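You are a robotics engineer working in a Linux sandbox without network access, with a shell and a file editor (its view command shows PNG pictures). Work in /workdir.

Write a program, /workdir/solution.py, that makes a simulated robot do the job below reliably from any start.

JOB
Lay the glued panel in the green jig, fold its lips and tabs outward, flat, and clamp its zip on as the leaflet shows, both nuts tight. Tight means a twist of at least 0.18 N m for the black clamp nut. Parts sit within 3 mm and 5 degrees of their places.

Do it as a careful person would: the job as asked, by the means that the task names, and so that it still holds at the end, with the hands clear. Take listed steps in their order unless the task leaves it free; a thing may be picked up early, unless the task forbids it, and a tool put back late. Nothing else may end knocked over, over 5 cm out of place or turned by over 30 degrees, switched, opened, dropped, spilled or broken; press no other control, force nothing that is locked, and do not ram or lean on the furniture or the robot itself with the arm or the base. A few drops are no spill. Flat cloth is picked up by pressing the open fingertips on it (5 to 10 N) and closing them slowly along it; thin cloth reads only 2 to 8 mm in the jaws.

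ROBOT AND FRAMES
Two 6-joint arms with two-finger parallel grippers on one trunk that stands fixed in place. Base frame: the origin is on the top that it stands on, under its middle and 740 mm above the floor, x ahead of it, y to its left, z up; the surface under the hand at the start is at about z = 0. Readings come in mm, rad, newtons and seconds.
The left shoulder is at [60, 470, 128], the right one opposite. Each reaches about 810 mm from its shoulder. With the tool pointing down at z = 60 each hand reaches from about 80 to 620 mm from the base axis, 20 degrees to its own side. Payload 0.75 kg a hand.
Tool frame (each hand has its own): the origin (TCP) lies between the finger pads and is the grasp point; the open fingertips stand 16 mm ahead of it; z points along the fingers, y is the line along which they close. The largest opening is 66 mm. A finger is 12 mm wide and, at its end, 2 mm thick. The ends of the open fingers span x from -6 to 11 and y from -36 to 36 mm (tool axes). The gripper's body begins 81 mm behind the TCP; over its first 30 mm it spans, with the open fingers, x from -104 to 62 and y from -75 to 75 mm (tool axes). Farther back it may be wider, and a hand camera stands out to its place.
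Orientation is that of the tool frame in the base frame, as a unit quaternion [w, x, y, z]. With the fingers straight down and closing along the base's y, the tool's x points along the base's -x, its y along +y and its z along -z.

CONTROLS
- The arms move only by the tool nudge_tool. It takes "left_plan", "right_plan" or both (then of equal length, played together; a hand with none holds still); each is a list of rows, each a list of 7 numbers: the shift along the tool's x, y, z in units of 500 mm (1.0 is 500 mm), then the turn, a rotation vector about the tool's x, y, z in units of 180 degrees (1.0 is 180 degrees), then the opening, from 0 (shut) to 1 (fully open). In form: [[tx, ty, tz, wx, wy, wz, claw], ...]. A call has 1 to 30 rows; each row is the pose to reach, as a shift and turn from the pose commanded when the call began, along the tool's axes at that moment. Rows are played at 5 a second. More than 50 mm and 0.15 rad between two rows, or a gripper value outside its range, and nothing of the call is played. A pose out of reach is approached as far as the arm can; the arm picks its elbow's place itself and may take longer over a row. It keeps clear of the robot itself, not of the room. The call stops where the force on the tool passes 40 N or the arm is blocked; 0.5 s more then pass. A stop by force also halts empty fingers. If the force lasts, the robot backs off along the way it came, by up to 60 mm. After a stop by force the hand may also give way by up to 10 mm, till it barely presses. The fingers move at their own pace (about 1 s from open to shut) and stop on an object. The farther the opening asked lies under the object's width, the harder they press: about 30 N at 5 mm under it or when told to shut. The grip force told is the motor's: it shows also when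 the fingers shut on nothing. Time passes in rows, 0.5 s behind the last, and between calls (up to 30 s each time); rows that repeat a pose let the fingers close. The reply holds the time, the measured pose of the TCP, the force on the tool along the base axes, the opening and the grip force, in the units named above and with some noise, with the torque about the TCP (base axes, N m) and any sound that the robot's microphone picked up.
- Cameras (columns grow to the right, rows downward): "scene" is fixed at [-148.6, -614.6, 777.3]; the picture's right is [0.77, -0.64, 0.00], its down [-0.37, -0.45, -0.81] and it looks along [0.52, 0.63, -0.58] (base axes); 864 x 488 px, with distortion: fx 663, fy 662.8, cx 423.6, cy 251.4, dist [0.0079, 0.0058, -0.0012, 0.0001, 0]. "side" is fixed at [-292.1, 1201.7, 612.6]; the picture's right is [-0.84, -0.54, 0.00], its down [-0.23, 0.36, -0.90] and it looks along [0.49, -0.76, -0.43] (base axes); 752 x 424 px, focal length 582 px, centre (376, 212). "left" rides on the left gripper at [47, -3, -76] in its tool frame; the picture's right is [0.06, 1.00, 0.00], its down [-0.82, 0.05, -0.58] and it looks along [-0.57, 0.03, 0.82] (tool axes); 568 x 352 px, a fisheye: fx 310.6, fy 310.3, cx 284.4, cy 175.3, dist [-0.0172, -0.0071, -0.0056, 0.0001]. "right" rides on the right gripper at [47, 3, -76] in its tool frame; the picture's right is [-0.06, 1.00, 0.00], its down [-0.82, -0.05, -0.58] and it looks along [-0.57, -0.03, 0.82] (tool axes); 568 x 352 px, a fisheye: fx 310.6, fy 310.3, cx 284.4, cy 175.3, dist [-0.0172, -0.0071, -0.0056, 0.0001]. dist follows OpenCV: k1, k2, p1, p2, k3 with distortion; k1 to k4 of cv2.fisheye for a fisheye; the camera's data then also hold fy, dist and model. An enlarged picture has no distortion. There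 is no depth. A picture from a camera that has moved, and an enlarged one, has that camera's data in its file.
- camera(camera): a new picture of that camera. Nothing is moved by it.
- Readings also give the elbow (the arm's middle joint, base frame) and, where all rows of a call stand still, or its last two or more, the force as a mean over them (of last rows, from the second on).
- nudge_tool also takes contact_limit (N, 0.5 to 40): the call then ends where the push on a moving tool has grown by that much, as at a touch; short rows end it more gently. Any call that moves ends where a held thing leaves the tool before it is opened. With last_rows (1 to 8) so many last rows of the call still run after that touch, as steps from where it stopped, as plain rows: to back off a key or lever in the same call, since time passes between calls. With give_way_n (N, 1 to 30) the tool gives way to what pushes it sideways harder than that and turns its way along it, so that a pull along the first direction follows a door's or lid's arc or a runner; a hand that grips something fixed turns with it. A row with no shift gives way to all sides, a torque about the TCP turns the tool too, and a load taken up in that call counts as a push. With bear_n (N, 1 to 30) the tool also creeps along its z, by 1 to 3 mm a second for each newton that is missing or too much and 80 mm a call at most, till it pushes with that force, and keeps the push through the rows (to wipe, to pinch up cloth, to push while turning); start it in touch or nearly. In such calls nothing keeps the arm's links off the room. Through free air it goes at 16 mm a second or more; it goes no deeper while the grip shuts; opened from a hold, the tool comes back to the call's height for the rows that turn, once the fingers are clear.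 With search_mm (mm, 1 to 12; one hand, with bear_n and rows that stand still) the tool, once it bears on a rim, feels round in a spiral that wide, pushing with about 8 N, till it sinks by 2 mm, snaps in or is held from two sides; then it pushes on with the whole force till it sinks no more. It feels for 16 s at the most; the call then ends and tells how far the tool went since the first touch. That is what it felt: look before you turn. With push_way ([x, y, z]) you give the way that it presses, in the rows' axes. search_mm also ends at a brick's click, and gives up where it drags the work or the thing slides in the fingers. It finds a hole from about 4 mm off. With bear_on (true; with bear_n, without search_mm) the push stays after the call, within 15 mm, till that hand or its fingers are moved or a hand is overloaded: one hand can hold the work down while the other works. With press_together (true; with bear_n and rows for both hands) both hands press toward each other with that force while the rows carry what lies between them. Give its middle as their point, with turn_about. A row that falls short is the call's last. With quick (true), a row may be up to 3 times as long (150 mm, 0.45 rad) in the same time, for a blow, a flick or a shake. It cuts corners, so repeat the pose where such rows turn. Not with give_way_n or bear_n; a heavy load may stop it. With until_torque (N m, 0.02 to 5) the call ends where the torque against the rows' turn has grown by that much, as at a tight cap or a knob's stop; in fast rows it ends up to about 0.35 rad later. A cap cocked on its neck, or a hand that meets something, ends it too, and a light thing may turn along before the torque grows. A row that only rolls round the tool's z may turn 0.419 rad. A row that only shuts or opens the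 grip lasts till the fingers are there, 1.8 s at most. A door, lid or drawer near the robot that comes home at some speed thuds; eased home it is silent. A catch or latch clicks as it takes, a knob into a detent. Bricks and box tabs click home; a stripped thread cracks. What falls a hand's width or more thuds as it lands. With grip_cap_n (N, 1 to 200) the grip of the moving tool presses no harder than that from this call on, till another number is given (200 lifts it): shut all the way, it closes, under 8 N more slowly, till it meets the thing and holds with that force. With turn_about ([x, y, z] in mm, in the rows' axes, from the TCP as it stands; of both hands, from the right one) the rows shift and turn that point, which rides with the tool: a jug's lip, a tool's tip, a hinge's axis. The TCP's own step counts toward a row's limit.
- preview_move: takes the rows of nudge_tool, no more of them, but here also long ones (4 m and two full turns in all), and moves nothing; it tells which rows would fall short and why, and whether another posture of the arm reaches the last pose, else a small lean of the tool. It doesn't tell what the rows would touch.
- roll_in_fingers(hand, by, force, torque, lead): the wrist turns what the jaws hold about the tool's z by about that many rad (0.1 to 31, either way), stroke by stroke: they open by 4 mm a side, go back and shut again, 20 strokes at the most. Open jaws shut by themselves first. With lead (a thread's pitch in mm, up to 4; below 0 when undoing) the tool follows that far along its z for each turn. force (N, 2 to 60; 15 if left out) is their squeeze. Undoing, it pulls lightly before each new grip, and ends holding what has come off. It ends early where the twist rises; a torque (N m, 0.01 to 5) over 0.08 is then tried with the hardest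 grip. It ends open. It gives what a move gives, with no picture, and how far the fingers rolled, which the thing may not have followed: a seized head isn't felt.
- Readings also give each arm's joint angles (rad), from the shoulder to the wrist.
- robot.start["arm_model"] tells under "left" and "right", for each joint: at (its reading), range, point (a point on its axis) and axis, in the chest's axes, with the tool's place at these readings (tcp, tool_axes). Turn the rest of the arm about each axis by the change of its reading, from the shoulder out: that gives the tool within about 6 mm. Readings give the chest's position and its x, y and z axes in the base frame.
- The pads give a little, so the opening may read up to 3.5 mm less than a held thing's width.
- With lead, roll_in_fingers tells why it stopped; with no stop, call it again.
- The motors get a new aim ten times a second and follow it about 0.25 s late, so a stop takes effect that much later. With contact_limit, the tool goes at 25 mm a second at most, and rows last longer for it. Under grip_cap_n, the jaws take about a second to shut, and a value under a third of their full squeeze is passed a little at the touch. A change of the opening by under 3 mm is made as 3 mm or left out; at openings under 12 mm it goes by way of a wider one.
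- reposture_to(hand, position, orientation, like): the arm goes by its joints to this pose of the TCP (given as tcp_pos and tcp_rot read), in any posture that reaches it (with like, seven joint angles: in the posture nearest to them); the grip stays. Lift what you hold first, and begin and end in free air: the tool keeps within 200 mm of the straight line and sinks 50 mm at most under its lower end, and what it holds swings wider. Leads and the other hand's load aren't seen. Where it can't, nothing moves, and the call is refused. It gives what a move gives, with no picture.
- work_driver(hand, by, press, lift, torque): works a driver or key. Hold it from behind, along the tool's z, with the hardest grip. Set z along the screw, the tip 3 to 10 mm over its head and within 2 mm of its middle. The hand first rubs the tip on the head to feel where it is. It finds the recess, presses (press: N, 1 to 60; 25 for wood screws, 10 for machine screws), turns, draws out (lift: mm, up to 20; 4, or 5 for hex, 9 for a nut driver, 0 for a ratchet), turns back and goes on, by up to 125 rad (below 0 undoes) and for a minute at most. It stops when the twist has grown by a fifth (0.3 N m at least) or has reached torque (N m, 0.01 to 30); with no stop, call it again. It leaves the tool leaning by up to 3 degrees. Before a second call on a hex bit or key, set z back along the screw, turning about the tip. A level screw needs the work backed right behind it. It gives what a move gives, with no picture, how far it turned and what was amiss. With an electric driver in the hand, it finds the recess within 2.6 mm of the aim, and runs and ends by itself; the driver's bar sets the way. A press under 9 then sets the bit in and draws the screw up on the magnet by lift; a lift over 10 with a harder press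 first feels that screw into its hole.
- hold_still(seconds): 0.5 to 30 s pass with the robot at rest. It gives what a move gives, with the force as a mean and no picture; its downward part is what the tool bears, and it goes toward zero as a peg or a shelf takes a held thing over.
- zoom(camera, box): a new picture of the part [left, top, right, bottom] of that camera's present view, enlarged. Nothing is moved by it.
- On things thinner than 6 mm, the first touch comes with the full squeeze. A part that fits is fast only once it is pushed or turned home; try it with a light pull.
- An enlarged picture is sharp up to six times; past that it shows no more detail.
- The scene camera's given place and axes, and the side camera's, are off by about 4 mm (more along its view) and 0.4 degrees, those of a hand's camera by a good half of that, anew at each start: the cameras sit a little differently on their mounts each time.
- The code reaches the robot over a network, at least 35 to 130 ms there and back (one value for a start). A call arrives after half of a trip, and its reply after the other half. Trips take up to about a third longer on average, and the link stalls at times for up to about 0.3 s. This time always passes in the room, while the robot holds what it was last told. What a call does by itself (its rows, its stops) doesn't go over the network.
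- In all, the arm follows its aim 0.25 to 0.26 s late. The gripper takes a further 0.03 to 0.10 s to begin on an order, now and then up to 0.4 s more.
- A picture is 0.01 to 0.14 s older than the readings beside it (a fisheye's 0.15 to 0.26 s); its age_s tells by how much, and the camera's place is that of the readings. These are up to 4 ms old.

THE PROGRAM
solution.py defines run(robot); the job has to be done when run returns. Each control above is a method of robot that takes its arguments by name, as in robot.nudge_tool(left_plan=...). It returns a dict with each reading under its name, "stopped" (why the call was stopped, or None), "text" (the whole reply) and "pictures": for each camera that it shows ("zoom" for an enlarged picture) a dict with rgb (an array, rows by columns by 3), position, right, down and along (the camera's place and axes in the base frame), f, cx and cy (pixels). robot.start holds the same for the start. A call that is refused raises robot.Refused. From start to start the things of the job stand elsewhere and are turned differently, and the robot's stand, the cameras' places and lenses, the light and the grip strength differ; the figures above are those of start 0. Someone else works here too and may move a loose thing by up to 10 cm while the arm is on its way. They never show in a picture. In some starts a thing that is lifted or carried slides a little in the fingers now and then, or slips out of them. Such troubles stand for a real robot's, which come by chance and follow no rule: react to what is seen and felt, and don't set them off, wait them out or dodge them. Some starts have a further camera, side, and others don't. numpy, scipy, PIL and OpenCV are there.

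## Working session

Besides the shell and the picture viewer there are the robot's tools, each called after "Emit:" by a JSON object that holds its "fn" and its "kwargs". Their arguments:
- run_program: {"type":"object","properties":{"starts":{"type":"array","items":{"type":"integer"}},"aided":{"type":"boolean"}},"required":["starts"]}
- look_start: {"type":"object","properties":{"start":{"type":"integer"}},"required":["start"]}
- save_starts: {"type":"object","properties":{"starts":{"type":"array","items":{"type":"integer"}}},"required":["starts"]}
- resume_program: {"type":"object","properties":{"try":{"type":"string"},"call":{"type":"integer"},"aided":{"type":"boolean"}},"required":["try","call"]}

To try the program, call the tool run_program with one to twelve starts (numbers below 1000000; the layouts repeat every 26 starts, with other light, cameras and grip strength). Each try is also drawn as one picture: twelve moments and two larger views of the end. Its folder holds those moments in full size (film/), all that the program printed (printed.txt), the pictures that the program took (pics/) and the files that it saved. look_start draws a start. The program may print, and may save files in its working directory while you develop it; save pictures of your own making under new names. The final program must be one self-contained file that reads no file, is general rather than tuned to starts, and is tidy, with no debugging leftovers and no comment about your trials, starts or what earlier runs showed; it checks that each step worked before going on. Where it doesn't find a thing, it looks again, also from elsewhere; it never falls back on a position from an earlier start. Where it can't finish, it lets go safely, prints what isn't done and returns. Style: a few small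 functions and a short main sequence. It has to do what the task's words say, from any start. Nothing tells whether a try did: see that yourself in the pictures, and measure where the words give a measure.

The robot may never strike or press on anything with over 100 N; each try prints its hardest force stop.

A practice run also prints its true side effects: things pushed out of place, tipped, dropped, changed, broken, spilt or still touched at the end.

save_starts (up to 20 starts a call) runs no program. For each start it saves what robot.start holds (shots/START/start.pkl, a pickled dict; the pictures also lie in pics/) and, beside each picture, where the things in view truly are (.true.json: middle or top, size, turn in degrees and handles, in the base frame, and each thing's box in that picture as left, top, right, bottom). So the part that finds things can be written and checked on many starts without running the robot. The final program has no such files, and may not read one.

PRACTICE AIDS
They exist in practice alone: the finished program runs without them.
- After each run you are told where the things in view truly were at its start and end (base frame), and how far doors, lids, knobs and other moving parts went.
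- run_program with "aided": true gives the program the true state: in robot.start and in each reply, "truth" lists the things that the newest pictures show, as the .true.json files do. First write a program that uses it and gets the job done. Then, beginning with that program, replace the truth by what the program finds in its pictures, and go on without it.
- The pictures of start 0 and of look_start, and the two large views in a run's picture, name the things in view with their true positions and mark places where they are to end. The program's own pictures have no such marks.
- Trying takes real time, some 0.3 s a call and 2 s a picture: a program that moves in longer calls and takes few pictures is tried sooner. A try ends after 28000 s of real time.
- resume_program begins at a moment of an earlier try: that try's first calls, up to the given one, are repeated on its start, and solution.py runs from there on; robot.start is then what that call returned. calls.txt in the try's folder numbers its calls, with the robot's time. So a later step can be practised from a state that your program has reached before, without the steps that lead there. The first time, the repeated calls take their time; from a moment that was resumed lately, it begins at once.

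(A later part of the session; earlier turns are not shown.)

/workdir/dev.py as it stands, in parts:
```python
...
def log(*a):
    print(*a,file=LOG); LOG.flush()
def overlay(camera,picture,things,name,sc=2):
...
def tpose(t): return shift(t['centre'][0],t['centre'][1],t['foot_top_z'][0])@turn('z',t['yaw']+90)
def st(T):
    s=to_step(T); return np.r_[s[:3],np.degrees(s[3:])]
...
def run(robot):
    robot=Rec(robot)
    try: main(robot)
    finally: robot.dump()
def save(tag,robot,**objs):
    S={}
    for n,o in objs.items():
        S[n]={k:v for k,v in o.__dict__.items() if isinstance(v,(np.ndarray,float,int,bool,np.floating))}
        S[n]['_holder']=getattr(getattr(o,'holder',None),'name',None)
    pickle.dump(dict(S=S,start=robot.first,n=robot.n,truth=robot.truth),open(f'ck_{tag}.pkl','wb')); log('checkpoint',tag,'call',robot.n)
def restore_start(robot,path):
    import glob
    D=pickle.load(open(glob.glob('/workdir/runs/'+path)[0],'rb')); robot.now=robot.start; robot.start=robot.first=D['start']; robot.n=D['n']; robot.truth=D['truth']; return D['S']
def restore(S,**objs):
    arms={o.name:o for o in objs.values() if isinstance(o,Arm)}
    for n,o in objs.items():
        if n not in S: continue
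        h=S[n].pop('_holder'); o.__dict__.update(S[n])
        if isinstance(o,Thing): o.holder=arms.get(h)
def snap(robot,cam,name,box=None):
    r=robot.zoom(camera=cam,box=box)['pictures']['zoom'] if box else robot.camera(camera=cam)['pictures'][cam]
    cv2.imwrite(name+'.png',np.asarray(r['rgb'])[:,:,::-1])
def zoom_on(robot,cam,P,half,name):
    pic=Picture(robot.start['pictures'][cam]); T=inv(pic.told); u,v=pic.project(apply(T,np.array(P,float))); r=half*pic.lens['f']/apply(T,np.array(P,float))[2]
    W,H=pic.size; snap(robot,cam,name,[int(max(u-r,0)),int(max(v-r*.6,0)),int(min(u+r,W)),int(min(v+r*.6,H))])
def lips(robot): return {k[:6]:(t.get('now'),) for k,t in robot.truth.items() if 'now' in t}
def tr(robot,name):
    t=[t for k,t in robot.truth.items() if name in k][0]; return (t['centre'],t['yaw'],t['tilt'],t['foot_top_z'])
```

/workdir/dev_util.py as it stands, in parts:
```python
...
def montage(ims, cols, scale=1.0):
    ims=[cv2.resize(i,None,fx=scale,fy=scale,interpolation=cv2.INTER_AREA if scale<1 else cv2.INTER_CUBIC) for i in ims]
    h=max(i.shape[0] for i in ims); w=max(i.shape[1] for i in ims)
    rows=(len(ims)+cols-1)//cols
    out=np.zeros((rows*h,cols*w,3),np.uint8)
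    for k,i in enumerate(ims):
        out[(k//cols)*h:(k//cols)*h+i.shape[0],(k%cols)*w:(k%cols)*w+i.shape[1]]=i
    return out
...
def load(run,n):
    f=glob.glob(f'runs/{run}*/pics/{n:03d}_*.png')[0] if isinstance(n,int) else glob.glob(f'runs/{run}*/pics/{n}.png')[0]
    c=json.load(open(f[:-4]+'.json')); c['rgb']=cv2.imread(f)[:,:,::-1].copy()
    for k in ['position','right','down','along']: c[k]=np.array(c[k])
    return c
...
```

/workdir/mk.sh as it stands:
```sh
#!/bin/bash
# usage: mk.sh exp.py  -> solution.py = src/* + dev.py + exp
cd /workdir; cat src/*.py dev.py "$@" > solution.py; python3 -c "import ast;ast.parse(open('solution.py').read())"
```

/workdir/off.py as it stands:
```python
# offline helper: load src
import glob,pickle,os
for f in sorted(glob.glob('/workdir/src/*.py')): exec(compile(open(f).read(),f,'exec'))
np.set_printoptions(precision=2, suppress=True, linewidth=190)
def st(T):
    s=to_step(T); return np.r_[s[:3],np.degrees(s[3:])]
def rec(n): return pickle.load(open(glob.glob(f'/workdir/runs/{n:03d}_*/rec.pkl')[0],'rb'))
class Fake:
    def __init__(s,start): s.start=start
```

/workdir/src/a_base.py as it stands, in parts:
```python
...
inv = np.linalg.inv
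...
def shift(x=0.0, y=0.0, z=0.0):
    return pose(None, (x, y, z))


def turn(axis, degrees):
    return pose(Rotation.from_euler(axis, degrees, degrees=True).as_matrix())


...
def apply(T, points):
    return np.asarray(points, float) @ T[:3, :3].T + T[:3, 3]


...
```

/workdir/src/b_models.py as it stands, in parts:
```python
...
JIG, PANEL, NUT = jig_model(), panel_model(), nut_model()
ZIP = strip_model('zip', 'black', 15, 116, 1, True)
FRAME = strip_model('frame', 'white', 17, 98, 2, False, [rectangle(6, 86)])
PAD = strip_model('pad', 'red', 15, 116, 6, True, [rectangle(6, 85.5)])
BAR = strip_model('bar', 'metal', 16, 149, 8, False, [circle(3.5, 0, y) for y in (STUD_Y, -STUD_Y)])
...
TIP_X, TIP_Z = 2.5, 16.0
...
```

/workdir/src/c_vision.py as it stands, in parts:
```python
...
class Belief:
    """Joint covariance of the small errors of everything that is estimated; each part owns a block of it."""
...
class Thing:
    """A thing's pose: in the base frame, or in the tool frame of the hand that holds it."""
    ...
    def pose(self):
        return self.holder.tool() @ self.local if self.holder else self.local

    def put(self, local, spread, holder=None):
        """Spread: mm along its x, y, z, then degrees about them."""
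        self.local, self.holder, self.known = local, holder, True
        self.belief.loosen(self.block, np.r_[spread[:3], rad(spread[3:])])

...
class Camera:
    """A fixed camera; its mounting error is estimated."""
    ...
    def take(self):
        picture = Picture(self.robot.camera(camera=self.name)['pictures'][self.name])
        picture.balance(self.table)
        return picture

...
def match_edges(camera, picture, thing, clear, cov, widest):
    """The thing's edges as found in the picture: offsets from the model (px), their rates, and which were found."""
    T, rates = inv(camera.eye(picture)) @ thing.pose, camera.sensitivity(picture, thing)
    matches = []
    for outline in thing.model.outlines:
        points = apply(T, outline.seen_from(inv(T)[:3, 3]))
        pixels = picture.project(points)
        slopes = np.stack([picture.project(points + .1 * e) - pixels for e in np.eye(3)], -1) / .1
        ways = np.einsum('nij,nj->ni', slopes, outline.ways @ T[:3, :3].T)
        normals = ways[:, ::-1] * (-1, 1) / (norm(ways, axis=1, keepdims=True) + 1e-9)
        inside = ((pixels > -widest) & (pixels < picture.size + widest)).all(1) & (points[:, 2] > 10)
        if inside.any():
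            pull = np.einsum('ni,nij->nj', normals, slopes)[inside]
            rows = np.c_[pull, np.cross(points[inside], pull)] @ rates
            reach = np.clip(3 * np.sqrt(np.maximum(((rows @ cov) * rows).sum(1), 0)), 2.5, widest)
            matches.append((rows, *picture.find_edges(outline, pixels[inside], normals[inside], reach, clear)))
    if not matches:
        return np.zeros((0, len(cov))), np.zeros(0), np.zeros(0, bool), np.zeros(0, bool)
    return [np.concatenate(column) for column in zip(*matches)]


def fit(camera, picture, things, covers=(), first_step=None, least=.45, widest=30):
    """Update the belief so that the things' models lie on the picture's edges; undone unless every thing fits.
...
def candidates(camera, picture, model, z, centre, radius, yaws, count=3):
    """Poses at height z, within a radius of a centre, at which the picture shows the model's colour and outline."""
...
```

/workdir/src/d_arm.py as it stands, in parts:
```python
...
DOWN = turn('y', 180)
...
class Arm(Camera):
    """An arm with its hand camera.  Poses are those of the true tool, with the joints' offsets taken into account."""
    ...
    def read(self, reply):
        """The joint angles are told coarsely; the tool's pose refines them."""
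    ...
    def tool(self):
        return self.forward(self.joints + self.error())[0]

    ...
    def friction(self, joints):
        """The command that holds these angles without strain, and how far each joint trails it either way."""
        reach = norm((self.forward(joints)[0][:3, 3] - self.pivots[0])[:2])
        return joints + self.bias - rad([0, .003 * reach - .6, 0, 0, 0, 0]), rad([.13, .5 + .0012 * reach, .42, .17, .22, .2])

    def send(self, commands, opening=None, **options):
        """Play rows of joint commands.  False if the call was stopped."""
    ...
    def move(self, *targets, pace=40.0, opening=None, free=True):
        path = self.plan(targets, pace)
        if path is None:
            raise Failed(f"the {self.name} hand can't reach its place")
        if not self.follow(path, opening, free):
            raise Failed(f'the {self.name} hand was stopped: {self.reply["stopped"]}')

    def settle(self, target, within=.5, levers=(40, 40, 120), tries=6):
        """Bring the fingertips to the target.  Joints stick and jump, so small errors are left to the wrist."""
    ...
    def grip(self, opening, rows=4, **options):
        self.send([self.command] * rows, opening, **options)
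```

Emit:
{"fn": "run_program", "kwargs": {"starts": [4], "aided": true}}

```text
start 4: the program ran to its end; ended at 86 s after 57 calls; force stops 0; side effects: none; picture: runs/014_start4/film.png
truly, at the start (base frame, mm): glued purse panel middle [232.0, 416.0, 15.0], turned -99.0 degrees; black zip middle [355.0, -118.0, 17.0], turned -20.0 degrees; white stiffener frame middle [332.0, -179.0, 15.0], turned -20.0 degrees; red press pad middle [438.0, 115.0, 17.0], turned -90.0 degrees; press bar middle [502.0, 115.0, 18.0], turned -90.0 degrees; black clamp nut middle [439.0, 270.0, 8.0], turned 130.0 degrees; black clamp nut middle [502.0, 337.0, 8.0], turned -74.0 degrees; letter e type middle [388.0, -467.0, 20.0], turned -90.0 degrees; letter r type middle [388.0, -511.0, 20.0], turned 90.0 degrees; letter t type middle [442.0, -489.0, 20.0], turned -90.0 degrees; letter m type middle [442.0, -533.0, 20.0], turned -90.0 degrees; slotted plate middle [370.0, -365.0, 17.0], turned 0.0 degrees; type board middle [415.0, -555.0, 5.0], turned -90.0 degrees; plate rest middle [370.0, -365.0, 7.0], turned -90.0 degrees; leaflet middle [609.0, -555.0, 133.0], turned -90.0 degrees; upper window lip middle [269.0, 410.0, 19.0], turned to 68.0 degrees (shut 0.0, open 110.0)
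truly, at the end (base frame, mm): glued purse panel middle [232.0, 416.0, 15.0], turned -99.0 degrees; black zip middle [355.0, -118.0, 17.0], turned -20.0 degrees; white stiffener frame middle [332.0, -179.0, 15.0], turned -20.0 degrees; red press pad middle [438.0, 115.0, 17.0], turned -90.0 degrees; press bar middle [502.0, 115.0, 18.0], turned -90.0 degrees; black clamp nut middle [439.0, 270.0, 8.0], turned 130.0 degrees; black clamp nut middle [502.0, 337.0, 8.0], turned -74.0 degrees; upper window lip middle [269.0, 410.0, 19.0], turned to 68.0 degrees (shut 0.0, open 110.0); lower window lip middle [256.0, 412.0, 19.0], turned to 68.0 degrees (shut 0.0, open 110.0); panel rest middle [232.0, 416.0, 7.0], turned -99.0 degrees; first end tab middle [276.0, 496.0, 18.0], turned to 68.0 degrees (shut 0.0, open 110.0); letter e type middle [388.0, -467.0, 20.0], turned -90.0 degrees; letter r type middle [388.0, -511.0, 20.0], turned 90.0 degrees; letter t type middle [442.0, -489.0, 20.0], turned -90.0 degrees; letter m type middle [442.0, -533.0, 20.0], turned -90.0 degrees; slotted plate middle [370.0, -365.0, 17.0], turned 0.0 degrees
truly, parts that move: upper window lip turns from 0 (shut) to 110 (open) degrees: 68 at the start, 68 to 68 on the way, 68 at the end; lower window lip turns from 0 (shut) to 110 (open) degrees: 68 at the start, 68 to 68 on the way, 68 at the end; first end tab turns from 0 (shut) to 110 (open) degrees: 68 at the start, 68 to 68 on the way, 68 at the end
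```

```bash
cd /workdir && cat runs/014*/log.txt
```

```text
0 6 [ 0.07  0.54 -2.61 -0.04 -0.05  0.04] [-0.17  0.14 -0.23  0.53 -0.09 -0.31]
1 6 [ 0.1  -0.   -1.29  0.27 -0.19 -0.17] [-0.12 -0.1   0.08  0.54 -0.31 -0.35]
2 5 [-0.05  0.05 -0.84 -0.03 -0.23  0.09] [-0.12  0.05 -0.1   0.56 -0.21 -0.22]
3 6 [-0.74  1.   -0.54 -0.18 -0.39  0.08] [-0.13  0.05 -0.1   0.52 -0.05 -0.2 ]
4 2 [-0.   -0.12 -0.06  0.13  0.15 -0.1 ] [-0.13 -0.01 -0.02  0.58 -0.06 -0.37]
5 6 [-0.2   0.45 -1.44  0.19 -0.24  0.06] [-0.18  0.11 -0.18  0.47 -0.08 -0.33]
0 2 [-0.15  0.16  0.7   0.22 -0.12  0.06] [ 0.06  0.05 -0.02 -0.05 -0.04  0.25]
1 3 [-0.35  0.    0.38  0.06  0.21  0.09] [-0.07  0.01 -0.02  0.    0.01 -0.11]
2 2 [ 0.21  0.22 -0.96 -0.05  0.08 -0.  ] [-0.1   0.05  0.02  0.01  0.02 -0.15]
3 5 [ 0.1   0.08 -0.3   0.02 -0.08  0.03] [ 0.11  0.16 -0.1  -0.12 -0.07  0.19]
4 6 [-0.06  0.6  -0.32 -0.02  0.06  0.26] [ 0.01  0.13  0.02 -0.05  0.32  0.01]
5 6 [-0.47 -0.28  1.27 -0.    0.   -0.01] [ 0.03  0.    0.02 -0.04  0.08 -0.06]
```

```bash
cd /workdir && python3 - <<'EOF'
exec(open('off.py').read())
import json
from collections import defaultdict
A=defaultdict(list)
for f in glob.glob('shots/*/**/*.true.json',recursive=True):
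    J=json.load(open(f)); J=J if isinstance(J,list) else J.get('things',J)
    P=[t for t in J if t['name']=='glued purse panel']
    if not P: continue
    P=P[0]; T=inv(shift(*P['centre'][:2],14)@turn('z',P['yaw']+90))
    for t in J:
        if 'pivot' in t and ('lip' in t['name'] or 'tab' in t['name']): A[t['name']].append(np.r_[apply(T,t['centre']),apply(T,t['pivot']),T[:3,:3]@t['axis'],t['now']])
for k,v in A.items(): v=np.unique(np.array(v),axis=0); print(k,len(v),v.mean(0))
EOF
```

```text
upper window lip 8 [37.11  0.19  5.   36.1   0.27  2.    0.   -1.    0.   68.  ]
lower window lip 10 [23.86  0.23  5.   24.87  0.3   2.   -0.    1.    0.   68.  ]
first end tab 2 [29.64 85.94  4.   29.52 85.46  2.    1.    0.01  0.   68.  ]
second end tab 1 [ 31.5  -85.46   4.    31.48 -84.46   2.    -1.    -0.01   0.    68.  ]
```

```bash
cd /workdir
sed -i 's/reach = np.clip(3 \* np.sqrt(np.maximum(((rows @ cov) \* rows).sum(1), 0)), 2.5, widest)/reach = np.clip(3 * np.sqrt(abs(((rows @ cov) * rows).sum(1))) + .4 * widest, 2.5, widest)/' src/c_vision.py
cat > x_common.py <<'EOF'
def world(robot):
    global B,scene,L,R,jig,panel,zipper,frame,pad,bar,nuts,ALL
    B=Belief(); scene=Camera(robot,B,'scene'); L=Arm(robot,B,'left'); R=Arm(robot,B,'right')
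    jig,panel,zipper,frame,pad,bar,n1,n2=[Thing(B,m) for m in (JIG,PANEL,ZIP,FRAME,PAD,BAR,NUT,NUT)]; nuts=[n1,n2]
    ALL=dict(B=B,scene=scene,L=L,R=R,jig=jig,panel=panel,zipper=zipper,frame=frame,pad=pad,bar=bar,n1=n1,n2=n2)
def resume(robot,path):
    S=restore_start(robot,path); world(robot); restore(S,**ALL); L.read(robot.now); R.read(robot.now)
def see(arm,things,name=None,covers=(),**kw):
    pic=arm.take(); ok=fit(arm,pic,things,covers,**kw); log('fit',name,arm.report,*[st(t.local) for t in things])
    if name: overlay(arm,pic,things,name+'.png')
    return ok
def calib_left(robot):
    pic=scene.take(); c=candidates(scene,pic,JIG,0,(330,130),200,range(-20,21,4))
    jig.put(c[0][0],[8,8,.1,.02,.02,3]); fit(scene,pic,[jig])
    for k,(x,y,z,yaw) in enumerate([(-110,0,210,0),(-70,-10,130,45),(-80,0,110,-30),(-60,70,150,-90)]):
        L.move(jig.pose@shift(x,y,z)@turn('z',yaw)@DOWN); see(L,[jig])
def truth_pose(robot,name): return tpose([t for k,t in robot.truth.items() if name in k][0])
def tips(T,x,y,z,yaw=-90,pitch=0): return T@shift(x,y,z)@turn('z',yaw)@turn('y',pitch)@DOWN@shift(-TIP_X,0,-TIP_Z)
def tip_in(T,arm): return st(inv(T)@arm.tool()@shift(TIP_X,0,TIP_Z)@inv(DOWN))
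EOF
cat > e3.py <<'EOF'
def main(robot):
    world(robot); calib_left(robot)
    panel.put(truth_pose(robot,'purse panel'),[5,5,.2,.1,.1,3])
    for k,(x,y,z,yaw) in enumerate([(-50,0,170,0),(20,70,140,-90),(30.5,0,30,-90)]):
        L.move(tips(panel.pose,x,y,z,yaw)); see(L,[panel],f'p{k}')
    log(tr(robot,'purse'))
    L.grip(0,8); snap(robot,'left','closed')
    save('a',robot,**ALL)
    L.settle(tips(panel.pose,30.5,0,12)); log(tip_in(panel.pose,L)); snap(robot,'left','z0',[180,60,380,260])
    L.move(tips(panel.pose,30.5,0,-3),pace=5); log(tip_in(panel.pose,L),lips(robot)); snap(robot,'left','z1',[180,60,380,260])
    for w in (6,10,14):
        L.grip(w,6,grip_cap_n=10); snap(robot,'left',f'w{w}',[180,60,380,260]); log(w,L.width,L.reply['left_grip_force'],lips(robot),tr(robot,'purse'))
    L.move(tips(panel.pose,30.5,0,30),pace=5); snap(robot,'left','up'); log(L.width,lips(robot),tr(robot,'purse'))
    zoom_on(robot,'side',panel.pose[:3,3],130,'side')
EOF
./mk.sh x_common.py e3.py
```

```text
(no output)
```

Emit:
{"fn": "run_program", "kwargs": {"starts": [4], "aided": true}}

```text
start 4: the program ran to its end; ended at 58 s after 35 calls; force stops 0; side effects: zp panel is still touched; zp lip front is still touched; zp lip back is still touched; zp panel does not stay where it was left; picture: runs/015_start4/film.png
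truly, at the start (base frame, mm): glued purse panel middle [232.0, 416.0, 15.0], turned -99.0 degrees; black zip middle [355.0, -118.0, 17.0], turned -20.0 degrees; white stiffener frame middle [332.0, -179.0, 15.0], turned -20.0 degrees; red press pad middle [438.0, 115.0, 17.0], turned -90.0 degrees; press bar middle [502.0, 115.0, 18.0], turned -90.0 degrees; black clamp nut middle [439.0, 270.0, 8.0], turned 130.0 degrees; black clamp nut middle [502.0, 337.0, 8.0], turned -74.0 degrees; letter e type middle [388.0, -467.0, 20.0], turned -90.0 degrees; letter r type middle [388.0, -511.0, 20.0], turned 90.0 degrees; letter t type middle [442.0, -489.0, 20.0], turned -90.0 degrees; letter m type middle [442.0, -533.0, 20.0], turned -90.0 degrees; slotted plate middle [370.0, -365.0, 17.0], turned 0.0 degrees; type board middle [415.0, -555.0, 5.0], turned -90.0 degrees; plate rest middle [370.0, -365.0, 7.0], turned -90.0 degrees; leaflet middle [609.0, -555.0, 133.0], turned -90.0 degrees; upper window lip middle [269.0, 410.0, 19.0], turned to 68.0 degrees (shut 0.0, open 110.0)
truly, at the end (base frame, mm): glued purse panel middle [232.0, 415.0, 41.0], turned -99.0 degrees; black zip middle [355.0, -118.0, 17.0], turned -20.0 degrees; white stiffener frame middle [332.0, -179.0, 15.0], turned -20.0 degrees; red press pad middle [438.0, 115.0, 17.0], turned -90.0 degrees; press bar middle [502.0, 115.0, 18.0], turned -90.0 degrees; black clamp nut middle [439.0, 270.0, 8.0], turned 130.0 degrees; black clamp nut middle [502.0, 337.0, 8.0], turned -74.0 degrees; upper window lip middle [270.0, 410.0, 48.0], turned to -0.0 degrees (shut 0.0, open 110.0); lower window lip middle [254.0, 412.0, 46.0], turned to -0.0 degrees (shut 0.0, open 110.0); panel rest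 middle [232.0, 416.0, 7.0], turned -99.0 degrees; second end tab middle [249.0, 326.0, 50.0], turned to 68.0 degrees (shut 0.0, open 110.0); first end tab middle [274.0, 496.0, 48.0], turned to 68.0 degrees (shut 0.0, open 110.0); letter e type middle [388.0, -467.0, 20.0], turned -90.0 degrees; letter r type middle [388.0, -511.0, 20.0], turned 90.0 degrees; letter t type middle [442.0, -489.0, 20.0], turned -90.0 degrees; letter m type middle [442.0, -533.0, 20.0], turned -90.0 degrees
truly, parts that move: upper window lip turns from 0 (shut) to 110 (open) degrees: 68 at the start, -0 to 68 on the way, -0 at the end; second end tab turns from 0 (shut) to 110 (open) degrees: 68 at the start, 68 to 68 on the way, 68 at the end; lower window lip turns from 0 (shut) to 110 (open) degrees: 68 at the start, -0 to 68 on the way, -0 at the end; first end tab turns from 0 (shut) to 110 (open) degrees: 68 at the start, 68 to 68 on the way, 68 at the end
```

```bash
cd /workdir && cat > mv.py <<'EOF'
import sys
from dev_util import *
run=glob.glob(f'runs/{int(sys.argv[1]):03d}_*')[0]; cols=int(sys.argv[2]); h=int(sys.argv[3])
ims=[]
for n in sys.argv[4:]:
    for f in sorted(glob.glob(f'{run}/{n}.png')):
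        i=cv2.imread(f); i=cv2.resize(i,None,fx=h/i.shape[0],fy=h/i.shape[0],interpolation=cv2.INTER_AREA if h<i.shape[0] else cv2.INTER_CUBIC)
        cv2.putText(i,f.split('/')[-1][:-4],(4,14),0,.5,(0,0,255),1); ims.append(i)
cv2.imwrite('v/m.png',montage(ims,cols))
EOF
cat runs/015*/log.txt; python3 mv.py 15 3 400 'p?' closed 'z?' 'w*' up side
```

```text
fit None ([np.int64(193)], array([0.96]), np.float64(0.7), np.True_) [332.48 108.95  -0.    -0.     0.     0.06]
fit None ([np.int64(151)], array([0.74]), np.float64(0.5), np.True_) [332.14 109.11  -0.    -0.     0.     0.07]
fit None ([np.int64(131)], array([0.71]), np.float64(1.0), np.True_) [332.24 108.87  -0.    -0.     0.     0.07]
fit None ([np.int64(187)], array([0.85]), np.float64(0.9), np.True_) [332.7  109.27   0.    -0.     0.     0.04]
fit p0 ([np.int64(120)], array([0.98]), np.float64(1.0), np.True_) [231.73 413.16  14.01   0.    -0.01  -8.48]
fit p1 ([np.int64(103)], array([1.]), np.float64(0.7), np.True_) [231.61 413.25  14.02  -0.01  -0.01  -8.54]
fit p2 ([np.int64(63)], array([0.97]), np.float64(0.8), np.True_) [231.2  413.29  14.02  -0.02  -0.01  -8.59]
([232.0, 416.0, 15.0], -99.0, 0, [14.0, 15.0])
checkpoint a call 17
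[ 30.73   0.48  12.35   0.24  -0.15 -89.9 ]
[ 30.23   0.26  -1.34   0.41  -0.39 -89.83] {'upper ': (68.0,), 'second': (68.0,), 'lower ': (68.0,), 'first ': (68.0,)}
6 3.9 0.1 {'upper ': (58.5,), 'second': (68.0,), 'lower ': (55.0,), 'first ': (68.0,)} ([231.0, 416.0, 15.0], -98.0, 0, [14.0, 16.0])
10 5.0 0.0 {'upper ': (-0.0,), 'second': (68.0,), 'lower ': (-0.0,), 'first ': (68.0,)} ([232.0, 415.0, 15.0], -98.0, 0, [14.0, 16.0])
14 5.6 0.0 {'upper ': (-0.0,), 'second': (68.0,), 'lower ': (-0.0,), 'first ': (68.0,)} ([232.0, 415.0, 15.0], -98.0, 0, [14.0, 16.0])
5.9 {'upper ': (-0.0,), 'second': (68.0,), 'lower ': (-0.0,), 'first ': (68.0,)} ([232.0, 415.0, 41.0], -99.0, 9, [29.0, 53.0])
```

View /workdir/v/m.png

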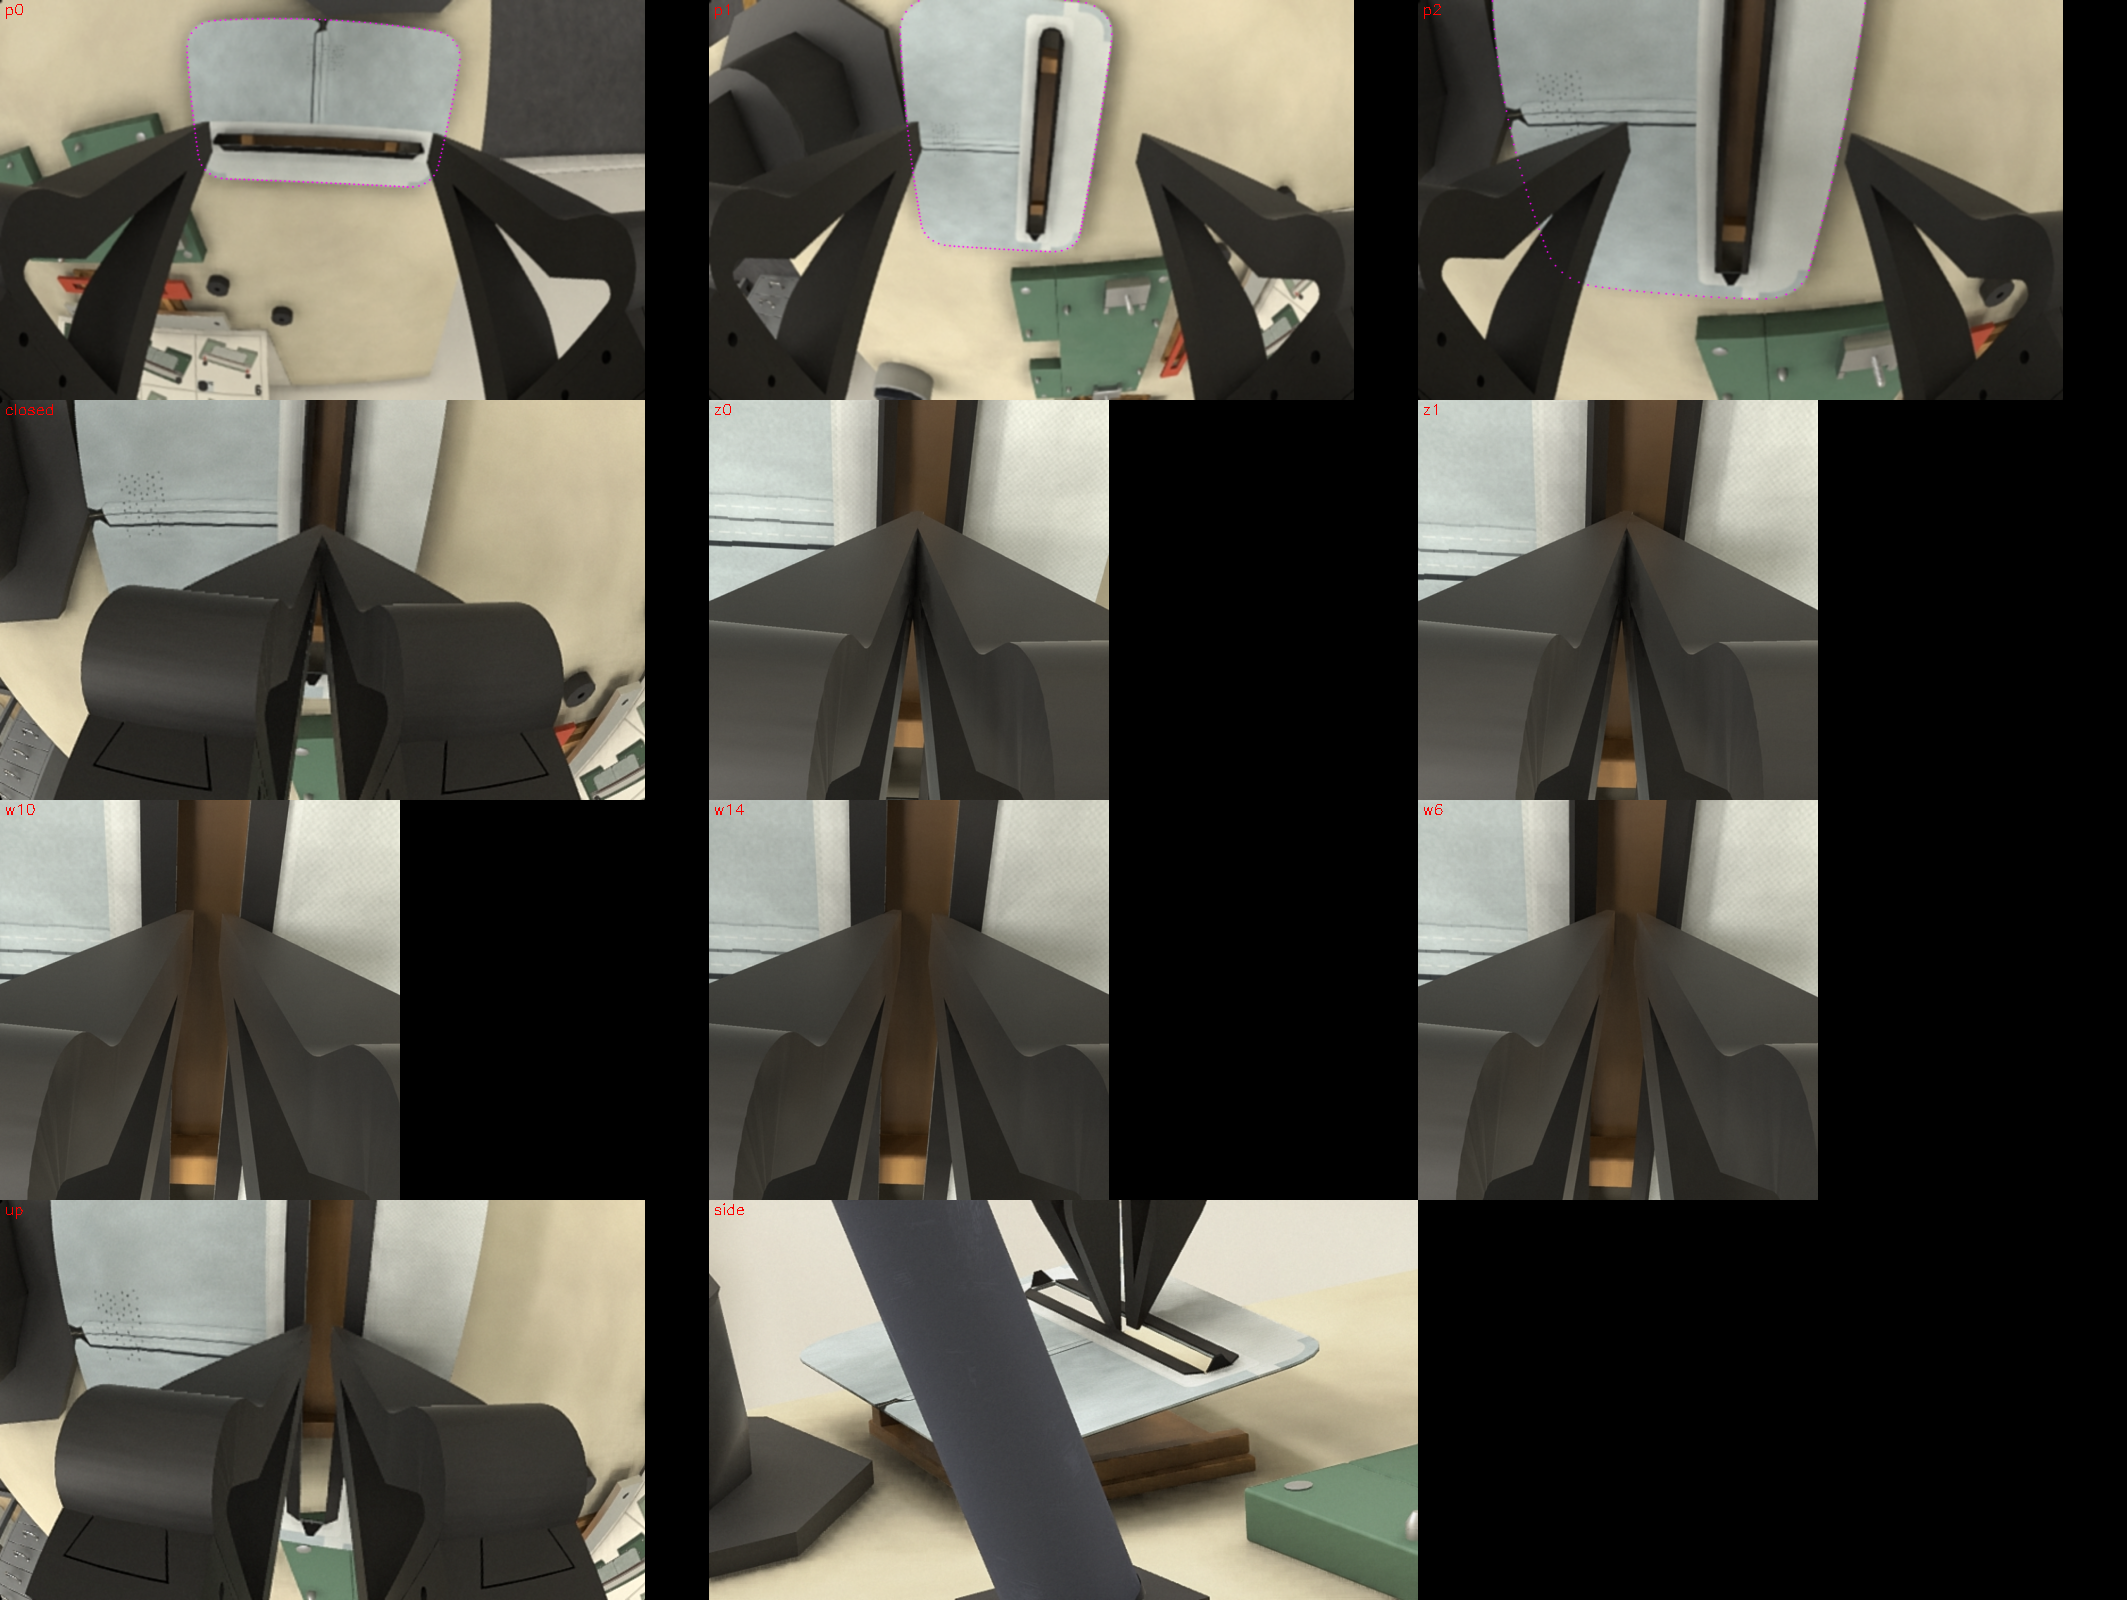

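```bash
cd /workdir
cat > e3.py <<'EOF'
def main(robot):
    resume(robot,'015*/ck_a.pkl')
    L.grip(26,6)
    L.settle(tips(panel.pose,30.5,0,8)); log(tip_in(panel.pose,L))
    L.move(tips(panel.pose,30.5,0,-1),pace=3,free=False); log(tip_in(panel.pose,L),L.force,lips(robot)); snap(robot,'left','z1',[180,60,380,260])
    for w in (14,0):
        L.grip(w,8,grip_cap_n=15); snap(robot,'left',f'w{w}',[180,60,380,260]); log(w,L.width,L.reply['left_grip_force'],lips(robot),tr(robot,'purse'),tip_in(panel.pose,L))
    L.move(tips(panel.pose,30.5,0,30),pace=5); snap(robot,'left','up'); log(L.width,lips(robot),tr(robot,'purse'))
    zoom_on(robot,'side',panel.pose[:3,3],130,'side')
    L.read(robot.hold_still(seconds=20)); snap(robot,'left','up2'); log(L.width,lips(robot),tr(robot,'purse'))
    L.move(tips(panel.pose,30.5,0,1),pace=5,free=False); L.grip(26,8); snap(robot,'left','rel',[180,60,380,260]); log(L.width,lips(robot),tr(robot,'purse'))
    L.move(tips(panel.pose,30.5,0,30),pace=5); snap(robot,'left','rel2'); log(L.width,lips(robot),tr(robot,'purse'))
EOF
./mk.sh x_common.py e3.py
```

```text
(no output)
```

Emit:
{"fn": "resume_program", "kwargs": {"try": "015_start4", "call": 17, "aided": true}}

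```text
start 4: the program ran to its end; ended at 83 s after 21 calls; force stops 0; side effects: none; picture: runs/016_start4/film.png
truly, at the start (base frame, mm): glued purse panel middle [232.0, 416.0, 15.0], turned -99.0 degrees; black zip middle [355.0, -118.0, 17.0], turned -20.0 degrees; white stiffener frame middle [332.0, -179.0, 15.0], turned -20.0 degrees; red press pad middle [438.0, 115.0, 17.0], turned -90.0 degrees; press bar middle [502.0, 115.0, 18.0], turned -90.0 degrees; black clamp nut middle [439.0, 270.0, 8.0], turned 130.0 degrees; black clamp nut middle [502.0, 337.0, 8.0], turned -74.0 degrees; letter e type middle [388.0, -467.0, 20.0], turned -90.0 degrees; letter r type middle [388.0, -511.0, 20.0], turned 90.0 degrees; letter t type middle [442.0, -489.0, 20.0], turned -90.0 degrees; letter m type middle [442.0, -533.0, 20.0], turned -90.0 degrees; slotted plate middle [370.0, -365.0, 17.0], turned 0.0 degrees; type board middle [415.0, -555.0, 5.0], turned -90.0 degrees; plate rest middle [370.0, -365.0, 7.0], turned -90.0 degrees; leaflet middle [609.0, -555.0, 133.0], turned -90.0 degrees; upper window lip middle [269.0, 410.0, 19.0], turned to 68.0 degrees (shut 0.0, open 110.0)
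truly, at the end (base frame, mm): glued purse panel middle [230.0, 411.0, 15.0], turned -99.0 degrees; black zip middle [355.0, -118.0, 17.0], turned -20.0 degrees; white stiffener frame middle [332.0, -179.0, 15.0], turned -20.0 degrees; red press pad middle [438.0, 115.0, 17.0], turned -90.0 degrees; press bar middle [502.0, 115.0, 18.0], turned -90.0 degrees; black clamp nut middle [439.0, 270.0, 8.0], turned 130.0 degrees; black clamp nut middle [502.0, 337.0, 8.0], turned -74.0 degrees; upper window lip middle [269.0, 405.0, 16.0], turned to 3.8 degrees (shut 0.0, open 110.0); lower window lip middle [252.0, 407.0, 16.0], turned to 1.6 degrees (shut 0.0, open 110.0); panel rest middle [234.0, 416.0, 7.0], turned -99.0 degrees; first end tab middle [274.0, 491.0, 18.0], turned to 68.0 degrees (shut 0.0, open 110.0); second end tab middle [247.0, 321.0, 18.0], turned to 68.0 degrees (shut 0.0, open 110.0); letter e type middle [388.0, -467.0, 20.0], turned -90.0 degrees; letter r type middle [388.0, -511.0, 20.0], turned 90.0 degrees; letter t type middle [442.0, -489.0, 20.0], turned -90.0 degrees; letter m type middle [442.0, -533.0, 20.0], turned -90.0 degrees
truly, parts that move: upper window lip turns from 0 (shut) to 110 (open) degrees: 68 at the start, 3.4 to 110 on the way, 3.8 at the end; lower window lip turns from 0 (shut) to 110 (open) degrees: 68 at the start, 1.6 to 108.4 on the way, 1.6 at the end; first end tab turns from 0 (shut) to 110 (open) degrees: 68 at the start, 68 to 68 on the way, 68 at the end; second end tab turns from 0 (shut) to 110 (open) degrees: 68 at the start, 68 to 68 on the way, 68 at the end
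```

```bash
cd /workdir && cat runs/016*/log.txt; python3 mv.py 16 4 400 'z?' w14 w0 up side up2 rel rel2
```

```text
[ 30.21   0.04   7.96  -0.25  -0.24 -90.03]
[ 30.86   0.1    1.58  -0.14  -0.34 -90.  ] [-1.3  0.1 19. ] {'upper ': (68.0,), 'second': (68.0,), 'lower ': (68.0,), 'first ': (68.0,)}
14 16.8 7.2 {'upper ': (109.0,), 'second': (68.0,), 'lower ': (68.0,), 'first ': (68.0,)} ([235.0, 415.0, 15.0], -99.0, 0, [14.0, 15.0]) [ 31.43  -0.01   1.39   0.33  -0.35 -89.99]
0 16.2 12.6 {'upper ': (110.0,), 'second': (68.0,), 'lower ': (68.0,), 'first ': (68.0,)} ([236.0, 415.0, 15.0], -99.0, 0, [14.0, 15.0]) [ 31.97  -0.13   1.37   0.41  -0.39 -89.99]
0.0 {'upper ': (110.0,), 'second': (68.0,), 'lower ': (108.4,), 'first ': (68.0,)} ([232.0, 416.0, 15.0], -99.0, 0, [14.0, 15.0])
0.0 {'upper ': (110.0,), 'second': (68.0,), 'lower ': (108.4,), 'first ': (68.0,)} ([232.0, 416.0, 15.0], -99.0, 0, [14.0, 15.0])
7.3 {'upper ': (3.4,), 'second': (68.0,), 'lower ': (2.1,), 'first ': (68.0,)} ([232.0, 416.0, 15.0], -99.0, 0, [14.0, 16.0])
26.0 {'upper ': (3.8,), 'second': (68.0,), 'lower ': (1.6,), 'first ': (68.0,)} ([230.0, 411.0, 15.0], -99.0, 0, [14.0, 15.0])
```

View /workdir/v/m.png

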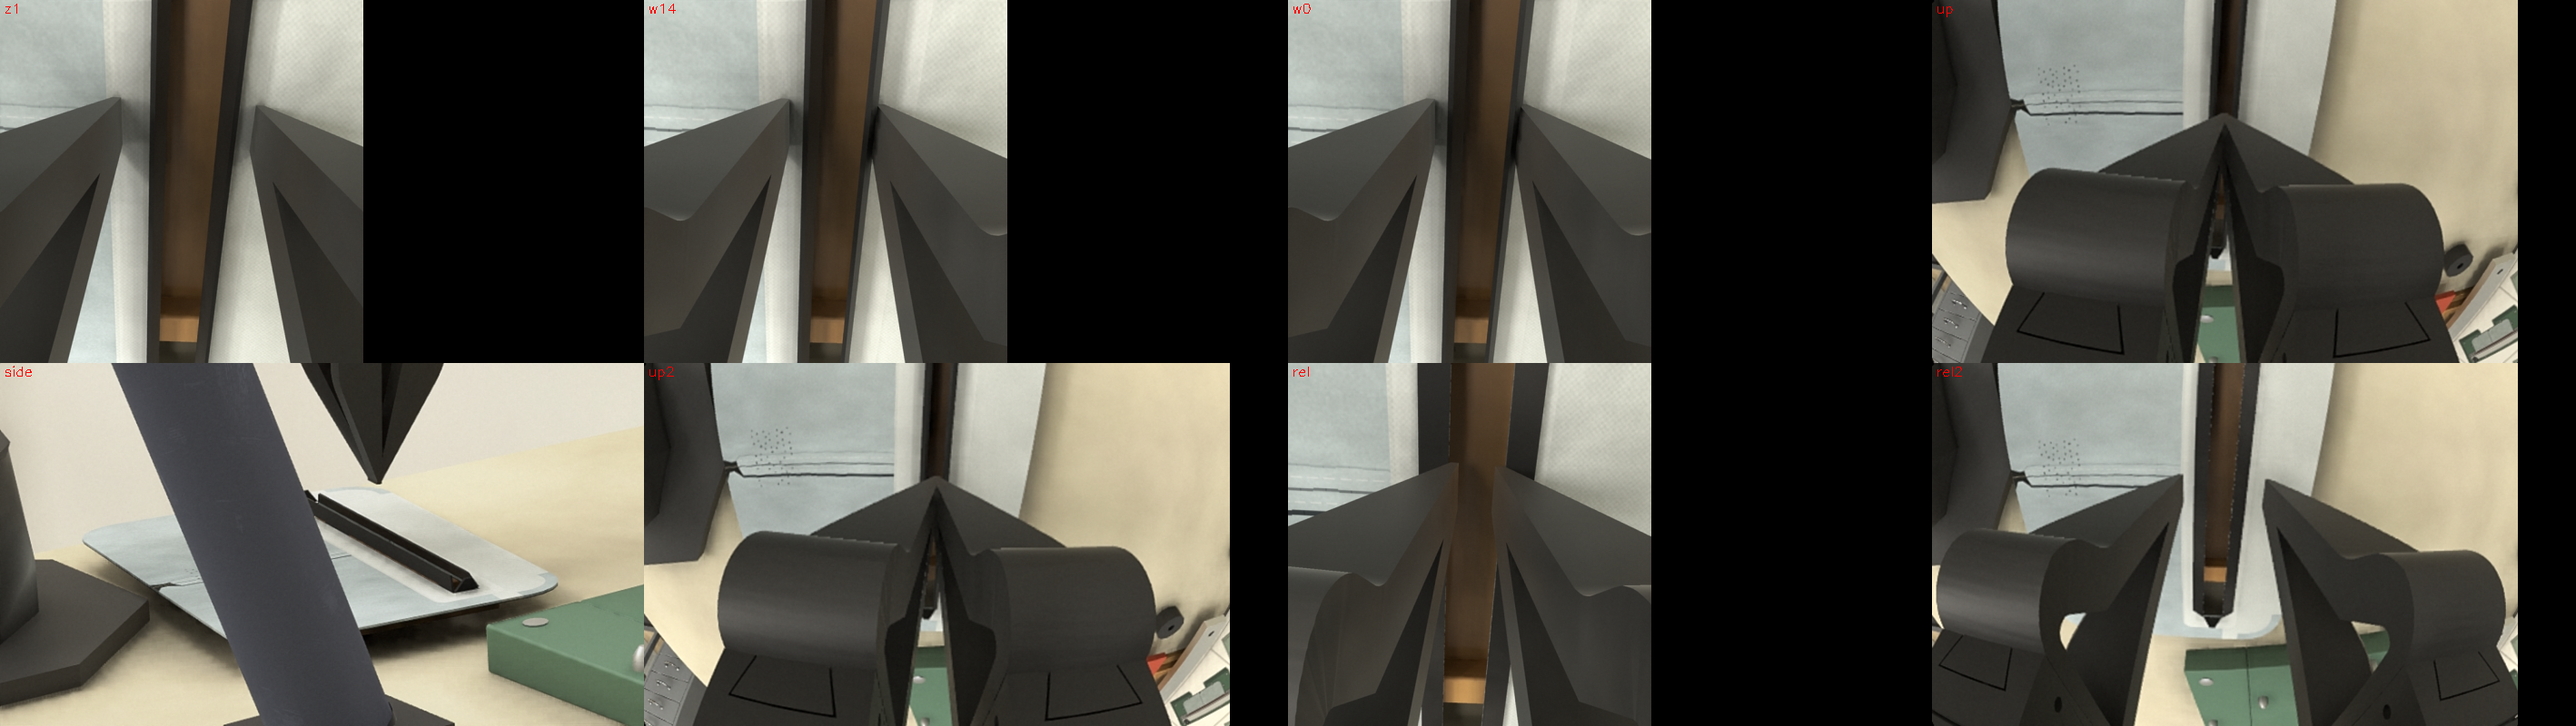

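```bash
cd /workdir
cat > e3.py <<'EOF'
def main(robot):
    resume(robot,'015*/ck_a.pkl')
    L.grip(24,6)
    L.settle(tips(panel.pose,30.5,0,8)); log(tip_in(panel.pose,L))
    L.move(tips(panel.pose,30.5,0,0),pace=3,free=False); log(tip_in(panel.pose,L),L.force,lips(robot))
    mid,play=L.friction(L.joints)
    L.send([mid-play*(0,.5,0,0,0,0)]*3); log(tip_in(panel.pose,L),L.force)
    for w in (0,):
        L.grip(w,10,grip_cap_n=15); snap(robot,'left',f'w{w}',[180,60,380,260]); log(w,L.width,L.reply['left_grip_force'],lips(robot),tr(robot,'purse'),tip_in(panel.pose,L))
    L.move(tips(panel.pose,30.5,0,30),pace=5); snap(robot,'left','up'); log(L.width,lips(robot),tr(robot,'purse'))
    zoom_on(robot,'side',panel.pose[:3,3],130,'side')
    L.read(robot.hold_still(seconds=20)); snap(robot,'left','up2'); log(L.width,lips(robot),tr(robot,'purse'))
EOF
./mk.sh x_common.py e3.py
```

```text
(no output)
```

Emit:
{"fn": "resume_program", "kwargs": {"try": "015_start4", "call": 17, "aided": true}}

```text
start 4: the program ran to its end; ended at 68 s after 16 calls; force stops 0; side effects: zp panel is still touched; zp lip back is still touched; zp lip front is still touched; picture: runs/017_start4/film.png
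truly, at the start (base frame, mm): glued purse panel middle [232.0, 416.0, 15.0], turned -99.0 degrees; black zip middle [355.0, -118.0, 17.0], turned -20.0 degrees; white stiffener frame middle [332.0, -179.0, 15.0], turned -20.0 degrees; red press pad middle [438.0, 115.0, 17.0], turned -90.0 degrees; press bar middle [502.0, 115.0, 18.0], turned -90.0 degrees; black clamp nut middle [439.0, 270.0, 8.0], turned 130.0 degrees; black clamp nut middle [502.0, 337.0, 8.0], turned -74.0 degrees; letter e type middle [388.0, -467.0, 20.0], turned -90.0 degrees; letter r type middle [388.0, -511.0, 20.0], turned 90.0 degrees; letter t type middle [442.0, -489.0, 20.0], turned -90.0 degrees; letter m type middle [442.0, -533.0, 20.0], turned -90.0 degrees; slotted plate middle [370.0, -365.0, 17.0], turned 0.0 degrees; type board middle [415.0, -555.0, 5.0], turned -90.0 degrees; plate rest middle [370.0, -365.0, 7.0], turned -90.0 degrees; leaflet middle [609.0, -555.0, 133.0], turned -90.0 degrees; upper window lip middle [269.0, 410.0, 19.0], turned to 68.0 degrees (shut 0.0, open 110.0)
truly, at the end (base frame, mm): glued purse panel middle [234.0, 416.0, 32.0], turned -99.0 degrees; black zip middle [355.0, -118.0, 17.0], turned -20.0 degrees; white stiffener frame middle [332.0, -179.0, 15.0], turned -20.0 degrees; red press pad middle [438.0, 115.0, 17.0], turned -90.0 degrees; press bar middle [502.0, 115.0, 18.0], turned -90.0 degrees; black clamp nut middle [439.0, 270.0, 8.0], turned 130.0 degrees; black clamp nut middle [502.0, 337.0, 8.0], turned -74.0 degrees; upper window lip middle [266.0, 411.0, 47.0], turned to 110.0 degrees (shut 0.0, open 110.0); lower window lip middle [258.0, 412.0, 44.0], turned to 110.0 degrees (shut 0.0, open 110.0); panel rest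 middle [233.0, 416.0, 7.0], turned -99.0 degrees; second end tab middle [249.0, 327.0, 45.0], turned to 68.0 degrees (shut 0.0, open 110.0); first end tab middle [275.0, 497.0, 45.0], turned to 68.0 degrees (shut 0.0, open 110.0); letter e type middle [388.0, -467.0, 20.0], turned -90.0 degrees; letter r type middle [388.0, -511.0, 20.0], turned 90.0 degrees; letter t type middle [442.0, -489.0, 20.0], turned -90.0 degrees; letter m type middle [442.0, -533.0, 20.0], turned -90.0 degrees
truly, parts that move: upper window lip turns from 0 (shut) to 110 (open) degrees: 68 at the start, 68 to 110 on the way, 110 at the end; lower window lip turns from 0 (shut) to 110 (open) degrees: 68 at the start, 68 to 110 on the way, 110 at the end; second end tab turns from 0 (shut) to 110 (open) degrees: 68 at the start, 68 to 68 on the way, 68 at the end; first end tab turns from 0 (shut) to 110 (open) degrees: 68 at the start, 68 to 68 on the way, 68 at the end
```

```bash
cd /workdir && cat runs/017*/log.txt; python3 mv.py 17 4 352 w0 up side up2
```

```text
[ 30.16  -0.26   8.1    0.27   0.09 -90.05]
[ 30.73  -1.2    1.66   0.01  -0.27 -90.08] [-2.9 -0.8 15.5] {'upper ': (68.0,), 'second': (68.0,), 'lower ': (68.0,), 'first ': (68.0,)}
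[ 30.85  -1.29   1.91   0.06  -0.36 -90.08] [-0.5  0.6 -1.1]
0 10.9 13.3 {'upper ': (110.0,), 'second': (68.0,), 'lower ': (107.3,), 'first ': (68.0,)} ([232.0, 415.0, 15.0], -99.0, 0, [14.0, 15.0]) [ 30.94  -2.35   1.95   0.13  -0.42 -90.09]
10.4 {'upper ': (110.0,), 'second': (68.0,), 'lower ': (110.0,), 'first ': (68.0,)} ([233.0, 417.0, 31.0], -99.0, 18, [9.0, 53.0])
10.4 {'upper ': (110.0,), 'second': (68.0,), 'lower ': (110.0,), 'first ': (68.0,)} ([234.0, 416.0, 32.0], -99.0, 18, [9.0, 54.0])
```

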